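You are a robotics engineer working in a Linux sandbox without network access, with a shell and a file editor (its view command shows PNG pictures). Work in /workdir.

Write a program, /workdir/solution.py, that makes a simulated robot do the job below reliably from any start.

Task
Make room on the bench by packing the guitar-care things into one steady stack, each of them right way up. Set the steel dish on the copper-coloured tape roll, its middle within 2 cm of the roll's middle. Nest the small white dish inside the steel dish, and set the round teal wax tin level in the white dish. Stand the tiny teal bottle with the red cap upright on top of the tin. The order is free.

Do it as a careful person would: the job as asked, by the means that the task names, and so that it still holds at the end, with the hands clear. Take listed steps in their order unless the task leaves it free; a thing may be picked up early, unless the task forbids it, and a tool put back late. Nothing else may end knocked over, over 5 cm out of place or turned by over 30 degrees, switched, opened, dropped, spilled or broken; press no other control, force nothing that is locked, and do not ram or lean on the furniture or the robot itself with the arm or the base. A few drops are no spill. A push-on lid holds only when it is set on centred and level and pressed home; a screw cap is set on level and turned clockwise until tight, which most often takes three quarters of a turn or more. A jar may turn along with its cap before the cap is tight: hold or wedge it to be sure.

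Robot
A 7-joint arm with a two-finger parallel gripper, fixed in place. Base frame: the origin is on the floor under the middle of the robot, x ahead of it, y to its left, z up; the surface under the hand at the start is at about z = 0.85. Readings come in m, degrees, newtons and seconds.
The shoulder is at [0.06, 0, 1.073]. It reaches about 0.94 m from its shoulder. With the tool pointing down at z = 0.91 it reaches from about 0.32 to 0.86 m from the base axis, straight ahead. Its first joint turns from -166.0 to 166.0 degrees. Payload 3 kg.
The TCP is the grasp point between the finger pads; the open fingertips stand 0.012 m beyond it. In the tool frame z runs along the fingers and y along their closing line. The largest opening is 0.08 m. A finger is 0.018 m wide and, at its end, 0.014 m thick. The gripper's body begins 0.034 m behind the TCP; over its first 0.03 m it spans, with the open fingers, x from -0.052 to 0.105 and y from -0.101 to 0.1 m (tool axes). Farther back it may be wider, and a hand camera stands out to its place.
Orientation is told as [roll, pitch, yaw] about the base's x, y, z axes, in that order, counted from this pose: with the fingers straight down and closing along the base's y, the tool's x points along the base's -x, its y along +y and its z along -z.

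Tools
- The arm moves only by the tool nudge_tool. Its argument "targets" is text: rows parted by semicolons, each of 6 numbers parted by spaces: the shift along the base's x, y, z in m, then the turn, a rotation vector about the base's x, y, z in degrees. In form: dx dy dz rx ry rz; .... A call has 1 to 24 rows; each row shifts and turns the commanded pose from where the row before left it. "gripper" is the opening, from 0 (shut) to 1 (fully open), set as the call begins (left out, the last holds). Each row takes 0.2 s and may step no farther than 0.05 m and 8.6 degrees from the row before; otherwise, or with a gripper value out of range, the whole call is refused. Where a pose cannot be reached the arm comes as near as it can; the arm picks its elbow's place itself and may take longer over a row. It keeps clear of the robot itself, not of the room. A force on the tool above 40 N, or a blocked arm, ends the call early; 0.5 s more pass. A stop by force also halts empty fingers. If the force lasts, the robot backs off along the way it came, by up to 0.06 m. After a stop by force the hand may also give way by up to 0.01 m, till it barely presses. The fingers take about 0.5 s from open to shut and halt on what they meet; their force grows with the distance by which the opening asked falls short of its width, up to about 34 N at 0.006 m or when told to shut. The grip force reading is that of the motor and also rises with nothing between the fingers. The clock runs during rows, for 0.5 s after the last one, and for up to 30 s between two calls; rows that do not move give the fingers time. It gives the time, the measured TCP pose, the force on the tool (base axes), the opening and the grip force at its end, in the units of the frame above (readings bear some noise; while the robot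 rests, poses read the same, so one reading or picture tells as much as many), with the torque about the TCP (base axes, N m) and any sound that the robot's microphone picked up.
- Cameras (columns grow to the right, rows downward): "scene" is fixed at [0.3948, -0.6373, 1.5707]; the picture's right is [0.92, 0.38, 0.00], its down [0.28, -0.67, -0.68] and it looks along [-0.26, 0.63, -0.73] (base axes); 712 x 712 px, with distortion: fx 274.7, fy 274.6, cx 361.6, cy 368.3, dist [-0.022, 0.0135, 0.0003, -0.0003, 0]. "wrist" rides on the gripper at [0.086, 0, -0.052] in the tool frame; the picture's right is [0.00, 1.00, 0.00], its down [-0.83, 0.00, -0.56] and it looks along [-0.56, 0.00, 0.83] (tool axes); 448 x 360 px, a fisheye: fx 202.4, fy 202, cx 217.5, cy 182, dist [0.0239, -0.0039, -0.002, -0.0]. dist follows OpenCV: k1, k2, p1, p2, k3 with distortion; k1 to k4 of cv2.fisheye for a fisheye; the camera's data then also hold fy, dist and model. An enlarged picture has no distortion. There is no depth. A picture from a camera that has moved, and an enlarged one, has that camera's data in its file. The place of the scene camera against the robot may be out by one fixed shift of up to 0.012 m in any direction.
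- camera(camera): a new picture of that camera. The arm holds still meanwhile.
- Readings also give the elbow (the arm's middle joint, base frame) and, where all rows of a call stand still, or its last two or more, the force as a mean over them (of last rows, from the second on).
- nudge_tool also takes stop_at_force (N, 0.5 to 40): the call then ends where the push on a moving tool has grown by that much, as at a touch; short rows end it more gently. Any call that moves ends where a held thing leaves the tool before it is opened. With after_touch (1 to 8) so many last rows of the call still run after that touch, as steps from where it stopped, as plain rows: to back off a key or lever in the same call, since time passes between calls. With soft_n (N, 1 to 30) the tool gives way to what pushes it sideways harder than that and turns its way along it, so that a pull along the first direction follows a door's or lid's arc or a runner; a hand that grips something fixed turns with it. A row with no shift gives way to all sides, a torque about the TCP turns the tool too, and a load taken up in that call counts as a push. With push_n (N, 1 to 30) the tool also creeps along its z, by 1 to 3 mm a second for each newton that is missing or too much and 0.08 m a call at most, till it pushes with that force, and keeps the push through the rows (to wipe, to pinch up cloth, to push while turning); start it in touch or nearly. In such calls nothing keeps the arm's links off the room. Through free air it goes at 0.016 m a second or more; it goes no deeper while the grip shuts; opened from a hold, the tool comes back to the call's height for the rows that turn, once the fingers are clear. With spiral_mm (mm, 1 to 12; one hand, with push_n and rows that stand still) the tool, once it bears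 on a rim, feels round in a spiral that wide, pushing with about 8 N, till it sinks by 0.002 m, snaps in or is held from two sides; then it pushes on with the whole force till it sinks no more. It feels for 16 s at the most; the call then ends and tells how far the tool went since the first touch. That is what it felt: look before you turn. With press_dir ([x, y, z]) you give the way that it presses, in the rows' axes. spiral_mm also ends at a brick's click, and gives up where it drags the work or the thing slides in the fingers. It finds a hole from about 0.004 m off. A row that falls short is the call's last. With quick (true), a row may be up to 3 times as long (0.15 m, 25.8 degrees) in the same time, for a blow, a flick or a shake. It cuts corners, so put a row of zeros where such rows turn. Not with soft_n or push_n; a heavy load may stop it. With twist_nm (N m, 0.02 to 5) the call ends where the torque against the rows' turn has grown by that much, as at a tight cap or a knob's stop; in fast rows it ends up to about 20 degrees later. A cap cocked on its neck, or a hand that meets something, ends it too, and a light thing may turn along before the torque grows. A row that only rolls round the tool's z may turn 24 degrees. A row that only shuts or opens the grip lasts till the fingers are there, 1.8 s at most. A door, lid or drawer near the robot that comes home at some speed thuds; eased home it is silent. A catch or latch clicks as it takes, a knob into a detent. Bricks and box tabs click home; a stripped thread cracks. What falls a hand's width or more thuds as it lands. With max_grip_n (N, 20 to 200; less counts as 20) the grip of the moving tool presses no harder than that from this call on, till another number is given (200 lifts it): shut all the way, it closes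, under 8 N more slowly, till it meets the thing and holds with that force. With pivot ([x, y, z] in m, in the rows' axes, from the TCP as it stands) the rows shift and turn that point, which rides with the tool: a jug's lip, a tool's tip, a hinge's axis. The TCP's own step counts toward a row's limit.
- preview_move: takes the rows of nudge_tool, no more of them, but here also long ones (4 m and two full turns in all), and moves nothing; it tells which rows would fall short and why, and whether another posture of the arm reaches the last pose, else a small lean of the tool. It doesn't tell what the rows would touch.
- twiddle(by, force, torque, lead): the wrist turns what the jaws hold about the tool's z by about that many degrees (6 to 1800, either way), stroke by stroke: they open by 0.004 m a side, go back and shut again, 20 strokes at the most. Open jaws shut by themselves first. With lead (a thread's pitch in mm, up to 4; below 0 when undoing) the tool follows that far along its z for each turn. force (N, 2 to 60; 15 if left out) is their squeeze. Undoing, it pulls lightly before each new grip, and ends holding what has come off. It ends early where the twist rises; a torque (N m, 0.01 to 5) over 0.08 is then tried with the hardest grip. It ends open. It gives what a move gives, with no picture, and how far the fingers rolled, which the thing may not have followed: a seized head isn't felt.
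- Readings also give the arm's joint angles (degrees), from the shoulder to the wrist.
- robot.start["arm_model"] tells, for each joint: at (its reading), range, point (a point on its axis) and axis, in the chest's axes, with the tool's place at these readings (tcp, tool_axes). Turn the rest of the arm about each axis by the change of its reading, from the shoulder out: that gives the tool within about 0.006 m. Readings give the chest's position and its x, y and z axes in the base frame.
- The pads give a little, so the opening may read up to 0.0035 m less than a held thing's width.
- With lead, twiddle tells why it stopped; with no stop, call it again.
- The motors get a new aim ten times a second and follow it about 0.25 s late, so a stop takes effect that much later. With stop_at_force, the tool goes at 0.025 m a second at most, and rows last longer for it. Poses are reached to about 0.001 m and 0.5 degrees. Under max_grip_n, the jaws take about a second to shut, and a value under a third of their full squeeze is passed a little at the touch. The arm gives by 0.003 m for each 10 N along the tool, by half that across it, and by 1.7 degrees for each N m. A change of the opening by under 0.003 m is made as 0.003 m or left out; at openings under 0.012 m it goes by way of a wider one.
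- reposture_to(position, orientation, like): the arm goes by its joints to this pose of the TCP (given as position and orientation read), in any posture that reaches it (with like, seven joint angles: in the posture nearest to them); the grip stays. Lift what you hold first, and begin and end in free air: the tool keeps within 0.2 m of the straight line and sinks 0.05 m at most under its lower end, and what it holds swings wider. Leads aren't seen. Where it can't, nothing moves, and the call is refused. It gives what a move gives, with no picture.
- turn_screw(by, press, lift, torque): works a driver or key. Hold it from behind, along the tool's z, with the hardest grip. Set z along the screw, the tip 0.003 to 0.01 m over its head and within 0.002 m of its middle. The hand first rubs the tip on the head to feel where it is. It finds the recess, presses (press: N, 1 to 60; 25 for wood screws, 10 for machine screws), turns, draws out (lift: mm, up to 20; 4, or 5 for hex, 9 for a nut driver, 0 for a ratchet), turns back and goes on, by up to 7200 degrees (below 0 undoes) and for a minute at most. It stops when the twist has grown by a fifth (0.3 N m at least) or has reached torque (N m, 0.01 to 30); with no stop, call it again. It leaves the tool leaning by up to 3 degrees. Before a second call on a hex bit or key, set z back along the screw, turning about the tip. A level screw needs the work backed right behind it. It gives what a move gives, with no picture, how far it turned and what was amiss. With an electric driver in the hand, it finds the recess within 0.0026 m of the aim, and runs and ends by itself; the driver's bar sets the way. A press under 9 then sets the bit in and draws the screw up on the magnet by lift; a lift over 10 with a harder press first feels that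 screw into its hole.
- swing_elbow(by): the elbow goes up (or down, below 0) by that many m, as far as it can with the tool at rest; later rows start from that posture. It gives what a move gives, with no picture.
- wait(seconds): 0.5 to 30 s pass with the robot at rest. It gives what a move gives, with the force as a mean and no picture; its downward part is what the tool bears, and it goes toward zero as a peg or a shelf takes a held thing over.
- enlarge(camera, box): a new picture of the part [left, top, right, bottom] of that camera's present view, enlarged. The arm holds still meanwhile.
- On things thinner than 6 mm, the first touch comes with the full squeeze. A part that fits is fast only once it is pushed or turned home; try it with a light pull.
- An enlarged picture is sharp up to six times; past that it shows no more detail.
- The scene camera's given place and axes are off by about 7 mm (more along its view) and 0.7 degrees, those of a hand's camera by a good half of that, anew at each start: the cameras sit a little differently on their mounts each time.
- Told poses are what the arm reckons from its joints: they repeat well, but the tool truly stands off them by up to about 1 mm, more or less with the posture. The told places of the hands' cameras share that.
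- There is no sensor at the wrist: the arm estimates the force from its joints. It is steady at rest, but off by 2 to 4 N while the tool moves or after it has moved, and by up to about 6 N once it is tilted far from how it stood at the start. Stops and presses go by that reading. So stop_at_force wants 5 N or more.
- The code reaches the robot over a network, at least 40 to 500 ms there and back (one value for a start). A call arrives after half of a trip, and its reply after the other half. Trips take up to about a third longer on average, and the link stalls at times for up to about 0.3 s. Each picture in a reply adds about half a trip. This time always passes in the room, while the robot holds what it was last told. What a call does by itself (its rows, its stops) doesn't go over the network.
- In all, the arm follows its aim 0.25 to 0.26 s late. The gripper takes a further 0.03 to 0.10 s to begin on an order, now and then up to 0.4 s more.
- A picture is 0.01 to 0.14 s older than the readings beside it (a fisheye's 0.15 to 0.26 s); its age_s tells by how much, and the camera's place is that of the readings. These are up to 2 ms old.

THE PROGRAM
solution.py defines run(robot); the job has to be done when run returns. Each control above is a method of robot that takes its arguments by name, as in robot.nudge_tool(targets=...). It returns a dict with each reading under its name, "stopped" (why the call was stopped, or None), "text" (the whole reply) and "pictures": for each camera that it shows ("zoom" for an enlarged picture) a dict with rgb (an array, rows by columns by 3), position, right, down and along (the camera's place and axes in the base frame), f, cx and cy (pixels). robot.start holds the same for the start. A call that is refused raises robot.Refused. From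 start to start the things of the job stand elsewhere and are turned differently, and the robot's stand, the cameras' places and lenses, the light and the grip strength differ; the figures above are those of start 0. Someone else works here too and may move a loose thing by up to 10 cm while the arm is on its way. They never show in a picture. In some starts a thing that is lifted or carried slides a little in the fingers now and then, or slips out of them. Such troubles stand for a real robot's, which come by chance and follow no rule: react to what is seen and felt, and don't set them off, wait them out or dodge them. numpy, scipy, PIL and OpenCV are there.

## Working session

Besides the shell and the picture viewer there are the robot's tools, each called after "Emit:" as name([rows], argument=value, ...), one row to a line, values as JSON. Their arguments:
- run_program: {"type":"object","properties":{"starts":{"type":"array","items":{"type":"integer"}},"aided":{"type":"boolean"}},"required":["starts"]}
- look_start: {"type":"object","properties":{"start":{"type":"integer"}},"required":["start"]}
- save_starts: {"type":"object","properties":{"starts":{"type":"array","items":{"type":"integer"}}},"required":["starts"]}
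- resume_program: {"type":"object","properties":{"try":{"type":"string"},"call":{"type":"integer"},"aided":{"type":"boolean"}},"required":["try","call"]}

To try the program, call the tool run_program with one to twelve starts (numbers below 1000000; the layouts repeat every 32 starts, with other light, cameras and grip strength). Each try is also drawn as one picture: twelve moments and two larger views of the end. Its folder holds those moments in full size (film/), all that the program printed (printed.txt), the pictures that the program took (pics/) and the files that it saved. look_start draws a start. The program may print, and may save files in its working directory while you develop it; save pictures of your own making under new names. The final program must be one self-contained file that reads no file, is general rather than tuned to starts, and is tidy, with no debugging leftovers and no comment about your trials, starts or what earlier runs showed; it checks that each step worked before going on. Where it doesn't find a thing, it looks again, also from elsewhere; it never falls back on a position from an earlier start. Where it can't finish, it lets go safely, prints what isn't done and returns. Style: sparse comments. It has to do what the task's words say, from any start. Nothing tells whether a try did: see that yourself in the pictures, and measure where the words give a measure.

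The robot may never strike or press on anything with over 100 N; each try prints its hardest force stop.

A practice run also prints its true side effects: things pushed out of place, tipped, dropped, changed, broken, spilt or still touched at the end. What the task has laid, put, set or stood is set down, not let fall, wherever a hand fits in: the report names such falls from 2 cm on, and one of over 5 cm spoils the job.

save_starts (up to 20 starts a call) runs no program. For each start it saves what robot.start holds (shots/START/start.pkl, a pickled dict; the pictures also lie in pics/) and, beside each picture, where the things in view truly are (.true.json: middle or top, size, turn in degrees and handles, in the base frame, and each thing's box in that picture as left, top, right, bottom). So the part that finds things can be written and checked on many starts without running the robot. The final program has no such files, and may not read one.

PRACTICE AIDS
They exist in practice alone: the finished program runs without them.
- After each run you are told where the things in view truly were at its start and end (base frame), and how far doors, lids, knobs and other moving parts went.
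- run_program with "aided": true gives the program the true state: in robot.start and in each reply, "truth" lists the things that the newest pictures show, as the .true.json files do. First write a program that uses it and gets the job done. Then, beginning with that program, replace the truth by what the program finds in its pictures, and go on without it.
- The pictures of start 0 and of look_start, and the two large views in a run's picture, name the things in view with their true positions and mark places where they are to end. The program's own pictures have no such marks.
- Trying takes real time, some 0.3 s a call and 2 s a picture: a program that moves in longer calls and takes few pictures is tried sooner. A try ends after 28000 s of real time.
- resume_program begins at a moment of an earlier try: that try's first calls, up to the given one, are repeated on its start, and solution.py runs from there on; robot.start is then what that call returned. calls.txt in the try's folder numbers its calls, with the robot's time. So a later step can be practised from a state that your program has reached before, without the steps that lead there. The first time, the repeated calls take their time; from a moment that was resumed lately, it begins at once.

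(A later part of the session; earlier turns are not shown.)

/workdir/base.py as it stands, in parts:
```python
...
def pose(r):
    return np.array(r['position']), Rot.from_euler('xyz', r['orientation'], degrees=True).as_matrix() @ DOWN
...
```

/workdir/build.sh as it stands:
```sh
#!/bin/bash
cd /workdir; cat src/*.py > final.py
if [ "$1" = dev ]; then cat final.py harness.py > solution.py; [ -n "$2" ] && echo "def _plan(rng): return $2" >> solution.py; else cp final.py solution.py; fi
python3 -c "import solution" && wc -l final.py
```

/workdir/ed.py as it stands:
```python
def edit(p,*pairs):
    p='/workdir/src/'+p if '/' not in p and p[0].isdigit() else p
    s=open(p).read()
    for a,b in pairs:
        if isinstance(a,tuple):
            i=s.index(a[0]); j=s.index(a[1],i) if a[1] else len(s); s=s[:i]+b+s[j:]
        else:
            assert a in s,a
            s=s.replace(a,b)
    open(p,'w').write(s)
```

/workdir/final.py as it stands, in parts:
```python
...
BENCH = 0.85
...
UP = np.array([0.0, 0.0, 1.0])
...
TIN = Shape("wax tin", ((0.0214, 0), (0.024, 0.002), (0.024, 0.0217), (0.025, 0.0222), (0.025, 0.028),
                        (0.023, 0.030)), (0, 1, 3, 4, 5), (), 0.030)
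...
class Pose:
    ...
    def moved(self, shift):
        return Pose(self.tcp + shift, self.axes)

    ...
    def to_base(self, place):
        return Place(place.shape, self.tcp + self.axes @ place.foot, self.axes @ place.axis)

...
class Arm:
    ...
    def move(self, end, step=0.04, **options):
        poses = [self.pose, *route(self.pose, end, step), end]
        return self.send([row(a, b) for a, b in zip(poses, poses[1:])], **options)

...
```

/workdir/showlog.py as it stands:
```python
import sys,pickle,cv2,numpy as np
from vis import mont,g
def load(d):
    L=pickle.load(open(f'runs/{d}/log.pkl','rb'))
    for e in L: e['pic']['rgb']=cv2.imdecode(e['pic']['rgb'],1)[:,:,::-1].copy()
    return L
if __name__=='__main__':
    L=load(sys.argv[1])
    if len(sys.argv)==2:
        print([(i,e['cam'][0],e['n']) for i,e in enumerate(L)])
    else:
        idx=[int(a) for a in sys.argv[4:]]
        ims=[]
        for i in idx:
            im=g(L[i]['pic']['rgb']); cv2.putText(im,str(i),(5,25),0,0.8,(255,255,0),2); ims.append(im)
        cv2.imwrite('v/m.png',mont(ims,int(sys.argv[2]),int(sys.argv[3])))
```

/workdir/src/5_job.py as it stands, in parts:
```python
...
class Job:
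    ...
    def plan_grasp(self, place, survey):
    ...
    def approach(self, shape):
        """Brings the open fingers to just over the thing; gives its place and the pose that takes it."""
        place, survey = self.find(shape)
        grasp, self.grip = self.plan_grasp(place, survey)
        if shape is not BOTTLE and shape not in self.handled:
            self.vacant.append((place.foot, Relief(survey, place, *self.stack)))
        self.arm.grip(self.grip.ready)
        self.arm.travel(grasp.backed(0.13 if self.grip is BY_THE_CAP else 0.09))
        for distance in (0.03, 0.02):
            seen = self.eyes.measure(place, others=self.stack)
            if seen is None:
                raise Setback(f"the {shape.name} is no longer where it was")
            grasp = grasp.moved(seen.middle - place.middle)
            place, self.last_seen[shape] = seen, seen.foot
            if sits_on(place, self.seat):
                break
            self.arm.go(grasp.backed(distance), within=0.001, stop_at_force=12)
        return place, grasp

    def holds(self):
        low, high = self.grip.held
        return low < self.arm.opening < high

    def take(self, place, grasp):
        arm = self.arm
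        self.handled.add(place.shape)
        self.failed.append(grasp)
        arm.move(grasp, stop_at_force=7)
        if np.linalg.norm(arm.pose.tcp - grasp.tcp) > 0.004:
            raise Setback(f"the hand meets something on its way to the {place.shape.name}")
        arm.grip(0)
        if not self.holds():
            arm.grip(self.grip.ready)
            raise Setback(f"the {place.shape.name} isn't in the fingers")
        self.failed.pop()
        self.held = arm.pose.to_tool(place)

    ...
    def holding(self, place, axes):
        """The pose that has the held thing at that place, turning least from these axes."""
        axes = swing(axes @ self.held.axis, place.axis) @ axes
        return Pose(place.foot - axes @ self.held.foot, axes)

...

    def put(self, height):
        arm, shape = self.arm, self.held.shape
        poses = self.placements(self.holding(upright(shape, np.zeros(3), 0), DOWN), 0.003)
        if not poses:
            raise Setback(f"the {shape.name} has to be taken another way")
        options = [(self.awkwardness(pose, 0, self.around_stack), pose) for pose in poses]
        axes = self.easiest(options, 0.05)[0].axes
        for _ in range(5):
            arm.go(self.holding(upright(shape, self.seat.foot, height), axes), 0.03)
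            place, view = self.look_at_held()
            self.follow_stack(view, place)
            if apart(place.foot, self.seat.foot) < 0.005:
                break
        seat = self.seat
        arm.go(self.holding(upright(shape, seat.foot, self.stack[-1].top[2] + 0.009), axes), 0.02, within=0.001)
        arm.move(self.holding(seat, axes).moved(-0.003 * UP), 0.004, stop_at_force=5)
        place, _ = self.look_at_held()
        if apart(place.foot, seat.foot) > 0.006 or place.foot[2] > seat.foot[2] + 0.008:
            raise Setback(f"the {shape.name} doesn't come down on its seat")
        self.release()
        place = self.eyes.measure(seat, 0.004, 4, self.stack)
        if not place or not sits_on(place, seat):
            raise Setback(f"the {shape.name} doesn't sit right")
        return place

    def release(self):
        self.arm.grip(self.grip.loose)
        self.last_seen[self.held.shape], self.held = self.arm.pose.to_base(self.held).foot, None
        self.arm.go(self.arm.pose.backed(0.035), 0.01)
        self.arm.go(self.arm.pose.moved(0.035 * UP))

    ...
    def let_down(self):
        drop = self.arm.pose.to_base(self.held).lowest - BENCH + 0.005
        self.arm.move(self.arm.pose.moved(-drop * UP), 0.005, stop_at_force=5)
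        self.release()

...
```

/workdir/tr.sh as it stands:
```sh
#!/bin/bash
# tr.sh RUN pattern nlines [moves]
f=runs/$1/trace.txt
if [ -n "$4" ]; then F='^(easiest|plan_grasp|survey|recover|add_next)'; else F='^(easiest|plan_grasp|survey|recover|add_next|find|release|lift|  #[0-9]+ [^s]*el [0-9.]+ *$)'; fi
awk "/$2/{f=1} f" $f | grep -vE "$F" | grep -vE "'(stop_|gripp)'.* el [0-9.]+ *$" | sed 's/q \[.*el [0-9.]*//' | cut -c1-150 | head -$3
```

```bash
cd /workdir && ./tr.sh 018_start76 "held thing left" 60 | cut -c1-140; echo; ./tr.sh 018_start87 "fit white" 45 | cut -c1-140
```

```text
  #44 71.0   [0.3232, 0.2414, 0.9253] [-19.8, 0.0, 70.2] op 0.0 F [0.9, -0.7, -2.9]  stopped in row 4: the held thing left the tool; the com
Setback: stopped in row 4: the held thing left the tool; the commanded pose is now the measured one
look_near steel dish [0.323, 0.242, 0.925] 
    fit steel dish pic 18 sup 0.92 foot [0.3605, 0.2277, 0.8505] tilt 0.3 d [1.2, -3.8, 0.5] ERR [-0.5, -0.2, 0.6] 0
    fit steel dish pic 22 sup 0.86 foot [0.3598, 0.2282, 0.851] tilt 0.3 d [-0.5, 0.1, 0.6] ERR [-1.1, 0.1, 1.1] 0
  pose [0.3148, 0.2445, 0.8803] [26.2, -20.0, -0.0, 0.0] cost 0.71
    fit steel dish pic 23 sup 0.84 foot [0.3604, 0.2284, 0.8498] tilt 0.1 d [0.6, 0.2, -1.2] ERR [-0.6, 0.3, -0.2] 0
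    fit steel dish pic 24 sup 0.14 foot [0.3673, 0.2215, 0.8488] tilt 6.7 d [6.9, -6.8, -1.0] ERR [-34.5, -43.2, -1.2] 0
Setback: the steel dish is no longer where it was
look_near steel dish [0.36, 0.228, 0.85] 
    fit steel dish pic 26 sup 0.83 foot [0.4037, 0.2661, 0.85] tilt 0.3 d [3.2, -0.3, -0.0] ERR [0.7, 0.1, 0.0] 0
    fit steel dish pic 30 sup 0.84 foot [0.4032, 0.2659, 0.8499] tilt 0.3 d [0.0, -0.1, -0.5] ERR [0.2, -0.1, -0.0] 0
  pose [0.4271, 0.2245, 0.8792] [-1.4, 20.0, -0.0, 0.0] cost 0.72
    fit steel dish pic 31 sup 0.76 foot [0.4031, 0.2667, 0.8497] tilt 0.3 d [-0.0, 0.7, -0.2] ERR [0.2, 0.8, -0.3] 0
    fit steel dish pic 32 sup 0.77 foot [0.4031, 0.2667, 0.8498] tilt 0.1 d [0.0, 0.0, 0.1] ERR [0.1, 0.8, -0.2] 0
take  
put 
  pose [0.5513, 0.014, 0.8948] [18.4, 20.5, 0.1, 0.0] cost 0.29
  #86 145.6   [0.4938, 0.111, 0.9324] [20.3, 0.2, 23.5] op 0.0 F [0.4, -0.9, -1.5]  stopped in row 5: the held thing left the tool; the comm
Setback: stopped in row 5: the held thing left the tool; the commanded pose is now the measured one
look_near steel dish [0.494, 0.111, 0.932] 
    fit steel dish pic 34 sup 0.92 foot [0.4558, 0.1784, 0.851] tilt 0.3 d [3.9, -2.7, 1.0] ERR [0.9, 0.4, 1.0] 0
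    fit steel dish pic 38 sup 0.93 foot [0.4551, 0.1781, 0.8505] tilt 0.5 d [0.2, -0.1, -0.9] ERR [0.3, 0.2, 0.5] 0
  pose [0.4184, 0.2089, 0.8798] [19.8, -20.0, -0.0, 0.0] cost 0.71
    fit steel dish pic 39 sup 0.79 foot [0.4548, 0.1782, 0.8501] tilt 0.4 d [-0.4, 0.1, -0.3] ERR [-0.1, 0.2, 0.2] 0
    fit steel dish pic 40 sup 0.75 foot [0.4549, 0.1785, 0.8501] tilt 0.5 d [0.1, 0.3, 0.0] ERR [-0.1, 0.4, 0.2] 0
take  
put 
  pose [0.5189, 0.1057, 0.8944] [7.0, -20.9, -0.2, 0.0] cost 0.27
    fit steel dish pic 41 sup 0.83 foot [0.5349, 0.0622, 0.9049] tilt 2.0 d [-0.6, 1.7, -2.2] ERR [0.0, 0.6, -1.1] 2
    fit tape roll pic 41 sup 0.93 foot [0.5359, 0.0615, 0.8501] tilt 0.2 d [0.4, 0.8, 0.1] ERR [-0.2, 0.5, 0.6] 0
  #114 192.8  {'stop_': 5} [0.5194, 0.106, 0.9035] [-23.0, 0.1, 20.0] op 0.0044 F [1.3, 0.9, -3.4]  stopped in row 5: the force on the tool 
    fit steel dish pic 42 sup 0.77 foot [0.5353, 0.0619, 0.874] tilt 0.2 d [-0.3, 0.4, 0.3] ERR [-0.6, 0.9, 0.0] 0
Setback: the steel dish doesn't come down on its seat
park
  pose [0.3361, 0.2438, 0.9013] [18.6, 0.0, 0.0, 0.0] cost 2.43
  #118 198.6   [0.3626, 0.2231, 0.9815] [-3.6, -0.2, 53.7] op 0.0 F [0.6, -2.2, -1.5]  stopped in row 7: the held thing left the tool; the c
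While setting a thing aside: stopped in row 7: the held thing left the tool; the commanded pose is now the measured one
take_stock
    fit tape roll pic 44 sup 0.95 foot [0.5364, 0.0615, 0.8496] tilt 0.1 d [0.6, -0.0, -0.4] ERR [0.4, 0.5, 0.1] 0
look_near steel dish [0.363, 0.223, 0.981] 
    fit steel dish pic 46 sup 0.84 foot [0.419, 0.1735, 0.8507] tilt 0.3 d [2.3, -1.8, 0.7] ERR [-0.9, -0.5, 0.8] 0
    fit steel dish pic 50 sup 0.84 foot [0.419, 0.1733, 0.8504] tilt 0.4 d [-0.0, -0.0, -0.2] ERR [-0.9, -0.7, 0.4] 0
  pose [0.3824, 0.2041, 0.8797] [17.7, -20.0, -0.0, 0.0] cost 0.71
    fit steel dish pic 51 sup 0.76 foot [0.4191, 0.1741, 0.85] tilt 0.5 d [0.0, 0.8, -0.4] ERR [-0.8, 0.0, 0.0] 0
    fit steel dish pic 52 sup 0.74 foot [0.4192, 0.1739, 0.85] tilt 0.5 d [0.1, -0.2, 0.0] ERR [-0.7, -0.3, 0.1] 0
take  
put 
  pose [0.5194, 0.1042, 0.8942] [7.2, -21.0, 0.1, 0.0] cost 0.27
    fit steel dish pic 53 sup 0.83 foot [0.536, 0.0596, 0.9038] tilt 2.0 d [0.2, 0.9, -4.4] ERR [-0.0, 1.1, -0.2] 2
    fit tape roll pic 53 sup 0.95 foot [0.5358, 0.0616, 0.85] tilt 0.2 d [0.5, 2.3, 0.0] ERR [-0.2, 0.5, 0.5] 0
  #151 252.7  {'stop_': 5} [0.5201, 0.1068, 0.8966] [-23.1, 1.3, 20.0] op 0.0044 F [1.2, 0.8, -4.3]  stopped in row 7: the force on the tool
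    fit steel dish pic 54 sup 0.79 foot [0.5362, 0.0617, 0.8648] tilt 0.2 d [0.1, 0.3, 0.1] ERR [-0.9, 0.7, -0.2] 0
    fit steel dish pic 55 sup 0.78 foot [0.5361, 0.0619, 0.8651] tilt 0.4 d [0.2, 0.4, 0.1] ERR [-0.9, 0.9, 0.2] 0
look_near white dish [0.274, 0.364, 0.85] 
    fit white dish pic 57 sup 0.76 foot [0.2728, 0.365, 0.8503] tilt 0.2 d [-1.2, 3.0, 0.3] ERR [-0.2, -0.0, 0.8] 0
  pose [0.2728, 0.365, 0.8823] [20.2, 0.0, 0.0, 0.0] cost 0.40
    fit white dish pic 61 sup 0.80 foot [0.2727, 0.3651, 0.85] tilt 0.5 d [-0.1, 0.1, -0.3] ERR [-0.3, 0.2, 0.5] 0
    fit white dish pic 62 sup 0.83 foot [0.2725, 0.3648, 0.85] tilt 0.4 d [-0.2, -0.3, 0.0] ERR [-0.5, -0.1, 0.5] 0
take  

    fit white dish pic 21 sup 0.75 foot [0.1314, 0.4901, 0.8487] tilt 0.6 d [-0.6, 4.1, -1.3] ERR [-0.6, -0.1, -0.8] 0
  pose [0.1314, 0.4901, 0.8807] [18.3, 0.0, 0.0, 0.0] cost 0.40
    fit white dish pic 25 sup 0.79 foot [0.1316, 0.4893, 0.8494] tilt 0.5 d [0.2, -0.8, 0.7] ERR [-0.4, -0.6, -0.1] 0
    fit white dish pic 26 sup 0.83 foot [0.1317, 0.4893, 0.8499] tilt 0.4 d [0.2, 0.0, 0.5] ERR [-0.3, -0.6, 0.4] 0
take  
put 
  pose [0.5981, 0.0284, 0.9111] [17.0, 0.1, -0.3, 0.0] cost 0.36
    fit white dish pic 27 sup 0.82 foot [0.5974, 0.0269, 0.9077] tilt 0.3 d [-1.3, -1.3, 0.0] ERR [-1.6, -1.0, 0.2] 1
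    fit steel dish pic 27 sup 0.82 foot [0.5978, 0.0285, 0.8648] tilt 0.6 d [-0.2, -0.5, -0.2] ERR [-1.1, -0.4, -0.2] 0
  #77 121.0  {'stop_': 5} [0.5995, 0.0294, 0.9112] [0.0, -0.3, 20.1] op 0.065 F [-0.3, 2.3, 2.4]  stopped in row 9: the force on the tool ch
    fit white dish pic 28 sup 0.85 foot [0.5979, 0.0292, 0.8791] tilt 0.3 d [-0.2, 0.7, -0.0] ERR [-2.0, -0.8, -0.4] 0
    fit white dish pic 29 sup 0.73 foot [0.599, 0.0291, 0.8786] tilt 0.1 d [1.2, 0.6, -0.4] ERR [-1.0, -0.9, 0.1] 0
look_near wax tin [0.248, 0.398, 0.85] 
    fit wax tin pic 31 sup 0.72 foot [0.2525, 0.4095, 0.8489] tilt 0.7 d [0.5, 3.5, -1.1] ERR [-0.4, 0.7, -1.1] 0
  pose [0.2525, 0.4095, 0.8824] [15.2, 0.0, 0.0, 0.0] cost 0.43
    fit wax tin pic 35 sup 0.74 foot [0.2525, 0.4088, 0.8502] tilt 0.6 d [-0.0, -0.8, 1.4] ERR [-0.4, -0.1, 0.2] 0
    fit wax tin pic 36 sup 0.76 foot [0.2524, 0.4088, 0.8509] tilt 0.5 d [-0.1, 0.0, 0.7] ERR [-0.5, -0.1, 0.9] 0
take  
put 
  pose [0.5978, 0.0285, 0.9182] [17.0, -0.3, -0.5, 0.0] cost 5.35
    fit wax tin pic 37 sup 0.76 foot [0.5987, 0.028, 0.9217] tilt 0.3 d [-1.0, -0.6, 0.7] ERR [-0.4, 0.1, 0.7] 1
    fit white dish pic 37 sup 0.82 foot [0.5981, 0.0291, 0.8791] tilt 0.5 d [-0.9, -0.0, 0.1] ERR [-1.8, -0.9, 0.6] 0
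  #107 167.6  {'stop_': 5} [0.5981, 0.0284, 0.9204] [-0.4, -0.5, 19.8] op 0.0469 F [-0.9, 1.1, 2.3]  stopped in row 10: the force on the too
    fit wax tin pic 38 sup 0.64 foot [0.5988, 0.0287, 0.8873] tilt 0.2 d [0.5, 0.3, -0.7] ERR [-0.2, -0.3, 1.3] 1
    fit wax tin pic 39 sup 0.75 foot [0.5975, 0.0332, 0.8849] tilt 3.3 d [-0.6, 4.2, -0.1] ERR [-0.2, 0.4, -0.1] 3
Setback: the wax tin doesn't sit right
look_near wax tin [0.599, 0.029, 0.887] 
    fit wax tin pic 41 sup 0.75 foot [0.5979, 0.0329, 0.8838] tilt 3.6 d [-15.0, 2.3, 33.8] ERR [0.3, 0.1, -1.2] 3
    fit wax tin pic 45 sup 0.80 foot [0.5979, 0.0335, 0.8833] tilt 3.3 d [1.8, 1.2, -3.0] ERR [0.3, 0.8, -1.7] 3
found wax t t3 z0.898 (3 0.900)
  pose [0.5979, 0.0335, 0.9198] [16.4, 0.0, 0.0, 0.0] cost 3.67
    fit wax tin pic 46 sup 0.73 foot [0.598, 0.0327, 0.8849] tilt 3.2 d [0.1, -0.8, 1.5] ERR [0.3, -0.1, -0.2] 3
    fit wax tin pic 47 sup 0.74 foot [0.5979, 0.0331, 0.8856] tilt 3.2 d [-0.1, 0.4, 0.8] ERR [0.2, 0.3, 0.6] 3
take  
put 
  pose [0.595, 0.0343, 0.9215] [16.3, -3.0, -0.1, 0.0] cost 2.30
    fit wax tin pic 48 sup 0.73 foot [0.5949, 0.034, 0.9215] tilt 0.7 d [-1.1, 1.3, 0.3] ERR [-1.0, 0.2, 1.5] 0
    fit white dish pic 48 sup 0.82 foot [0.5955, 0.0337, 0.8792] tilt 0.5 d [-0.7, 1.2, 0.2] ERR [-1.4, -0.2, 0.7] 0
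  #138 217.1  {'stop_': 5} [0.5955, 0.0338, 0.9223] [-2.8, -0.7, 20.0] op 0.0465 F [0.6, 0.5, 2.3]  stopped in row 10: the force on the tool
    fit wax tin pic 49 sup 0.64 foot [0.5957, 0.0336, 0.886] tilt 0.2 d [-0.1, 0.0, -0.1] ERR [-0.3, -0.5, 1.0] 1
    fit wax tin pic 50 sup 0.74 foot [0.5966, 0.0338, 0.8849] tilt 1.4 d [1.1, 0.0, -0.1] ERR [0.4, 0.1, -0.1] 1
look_near oil bottle [0.491, 0.681, 0.85] 
    fit oil bottle pic 52 sup 0.83 foot [0.4784, 0.6799, 0.855] tilt 0.6 d [-4.1, -6.6, 5.0] ERR [-0.7, -0.4, 0.1] 0
  pose [0.4772, 0.6788, 0.9032] [162.0, -0.0, 14.0, 0.0] cost 0.70
    fit oil bottle pic 56 sup 0.96 foot [0.478, 0.6788, 0.8547] tilt 0.2 d [-0.4, -1.0, -0.4] ERR [-0.9, -1.1, -0.2] 0
```

```bash
cd /workdir && python3 showlog.py 018_start81 4 380 56 60 61 69
```

```text
(no output)
```

View /workdir/v/m.png

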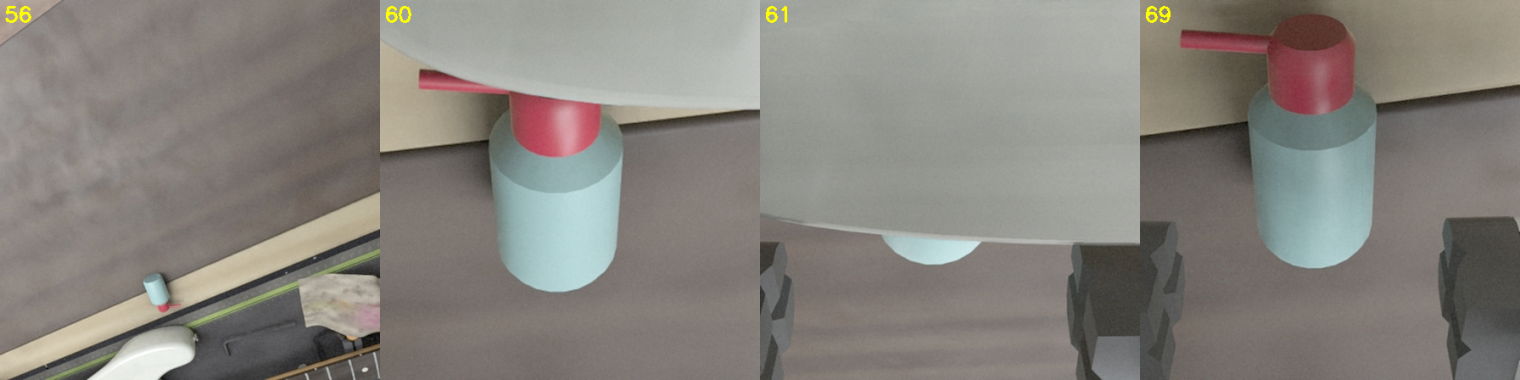

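```bash
cd /workdir && python3 - <<'E'
from ed import edit
edit('5_job.py',
('''        grasp, self.grip = self.plan_grasp(place, survey)
''','''        place.foot = place.foot + max(0, BENCH - place.lowest) * UP
        grasp, self.grip = self.plan_grasp(place, survey)
        self.failed.append(grasp)
'''),
('''        self.handled.add(place.shape)
        self.failed.append(grasp)
''','''        self.handled.add(place.shape)
'''),
('''    def put(self, height):''','''    def lower(self, pose):
        """Takes the held thing down till it bears. The force reading is rough, so an early stop isn't final."""
        for _ in range(3):
            self.arm.move(pose.moved(-0.0035 * UP), 0.004, stop_at_force=5)
            if self.arm.pose.tcp[2] < pose.tcp[2] + 0.004 or not self.holds():
                break

    def put(self, height):'''),
('''        arm.move(self.holding(seat, axes).moved(-0.003 * UP), 0.004, stop_at_force=5)
''','''        self.lower(self.holding(seat, axes))
'''),
('''on its seat")
        self.release()
''','''on its seat")
        if shape is TIN:  # the fingertips would drag the dish by its rim as they open
            arm.move(arm.pose.moved(0.001 * UP))
        self.release()
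'''),
('''        drop = self.arm.pose.to_base(self.held).lowest - BENCH + 0.005
        self.arm.move(self.arm.pose.moved(-drop * UP), 0.005, stop_at_force=5)
''','''        self.lower(self.arm.pose.moved((BENCH - self.arm.pose.to_base(self.held).lowest) * UP))
'''),
)
E
./build.sh dev
```

```text
1256 final.py
```

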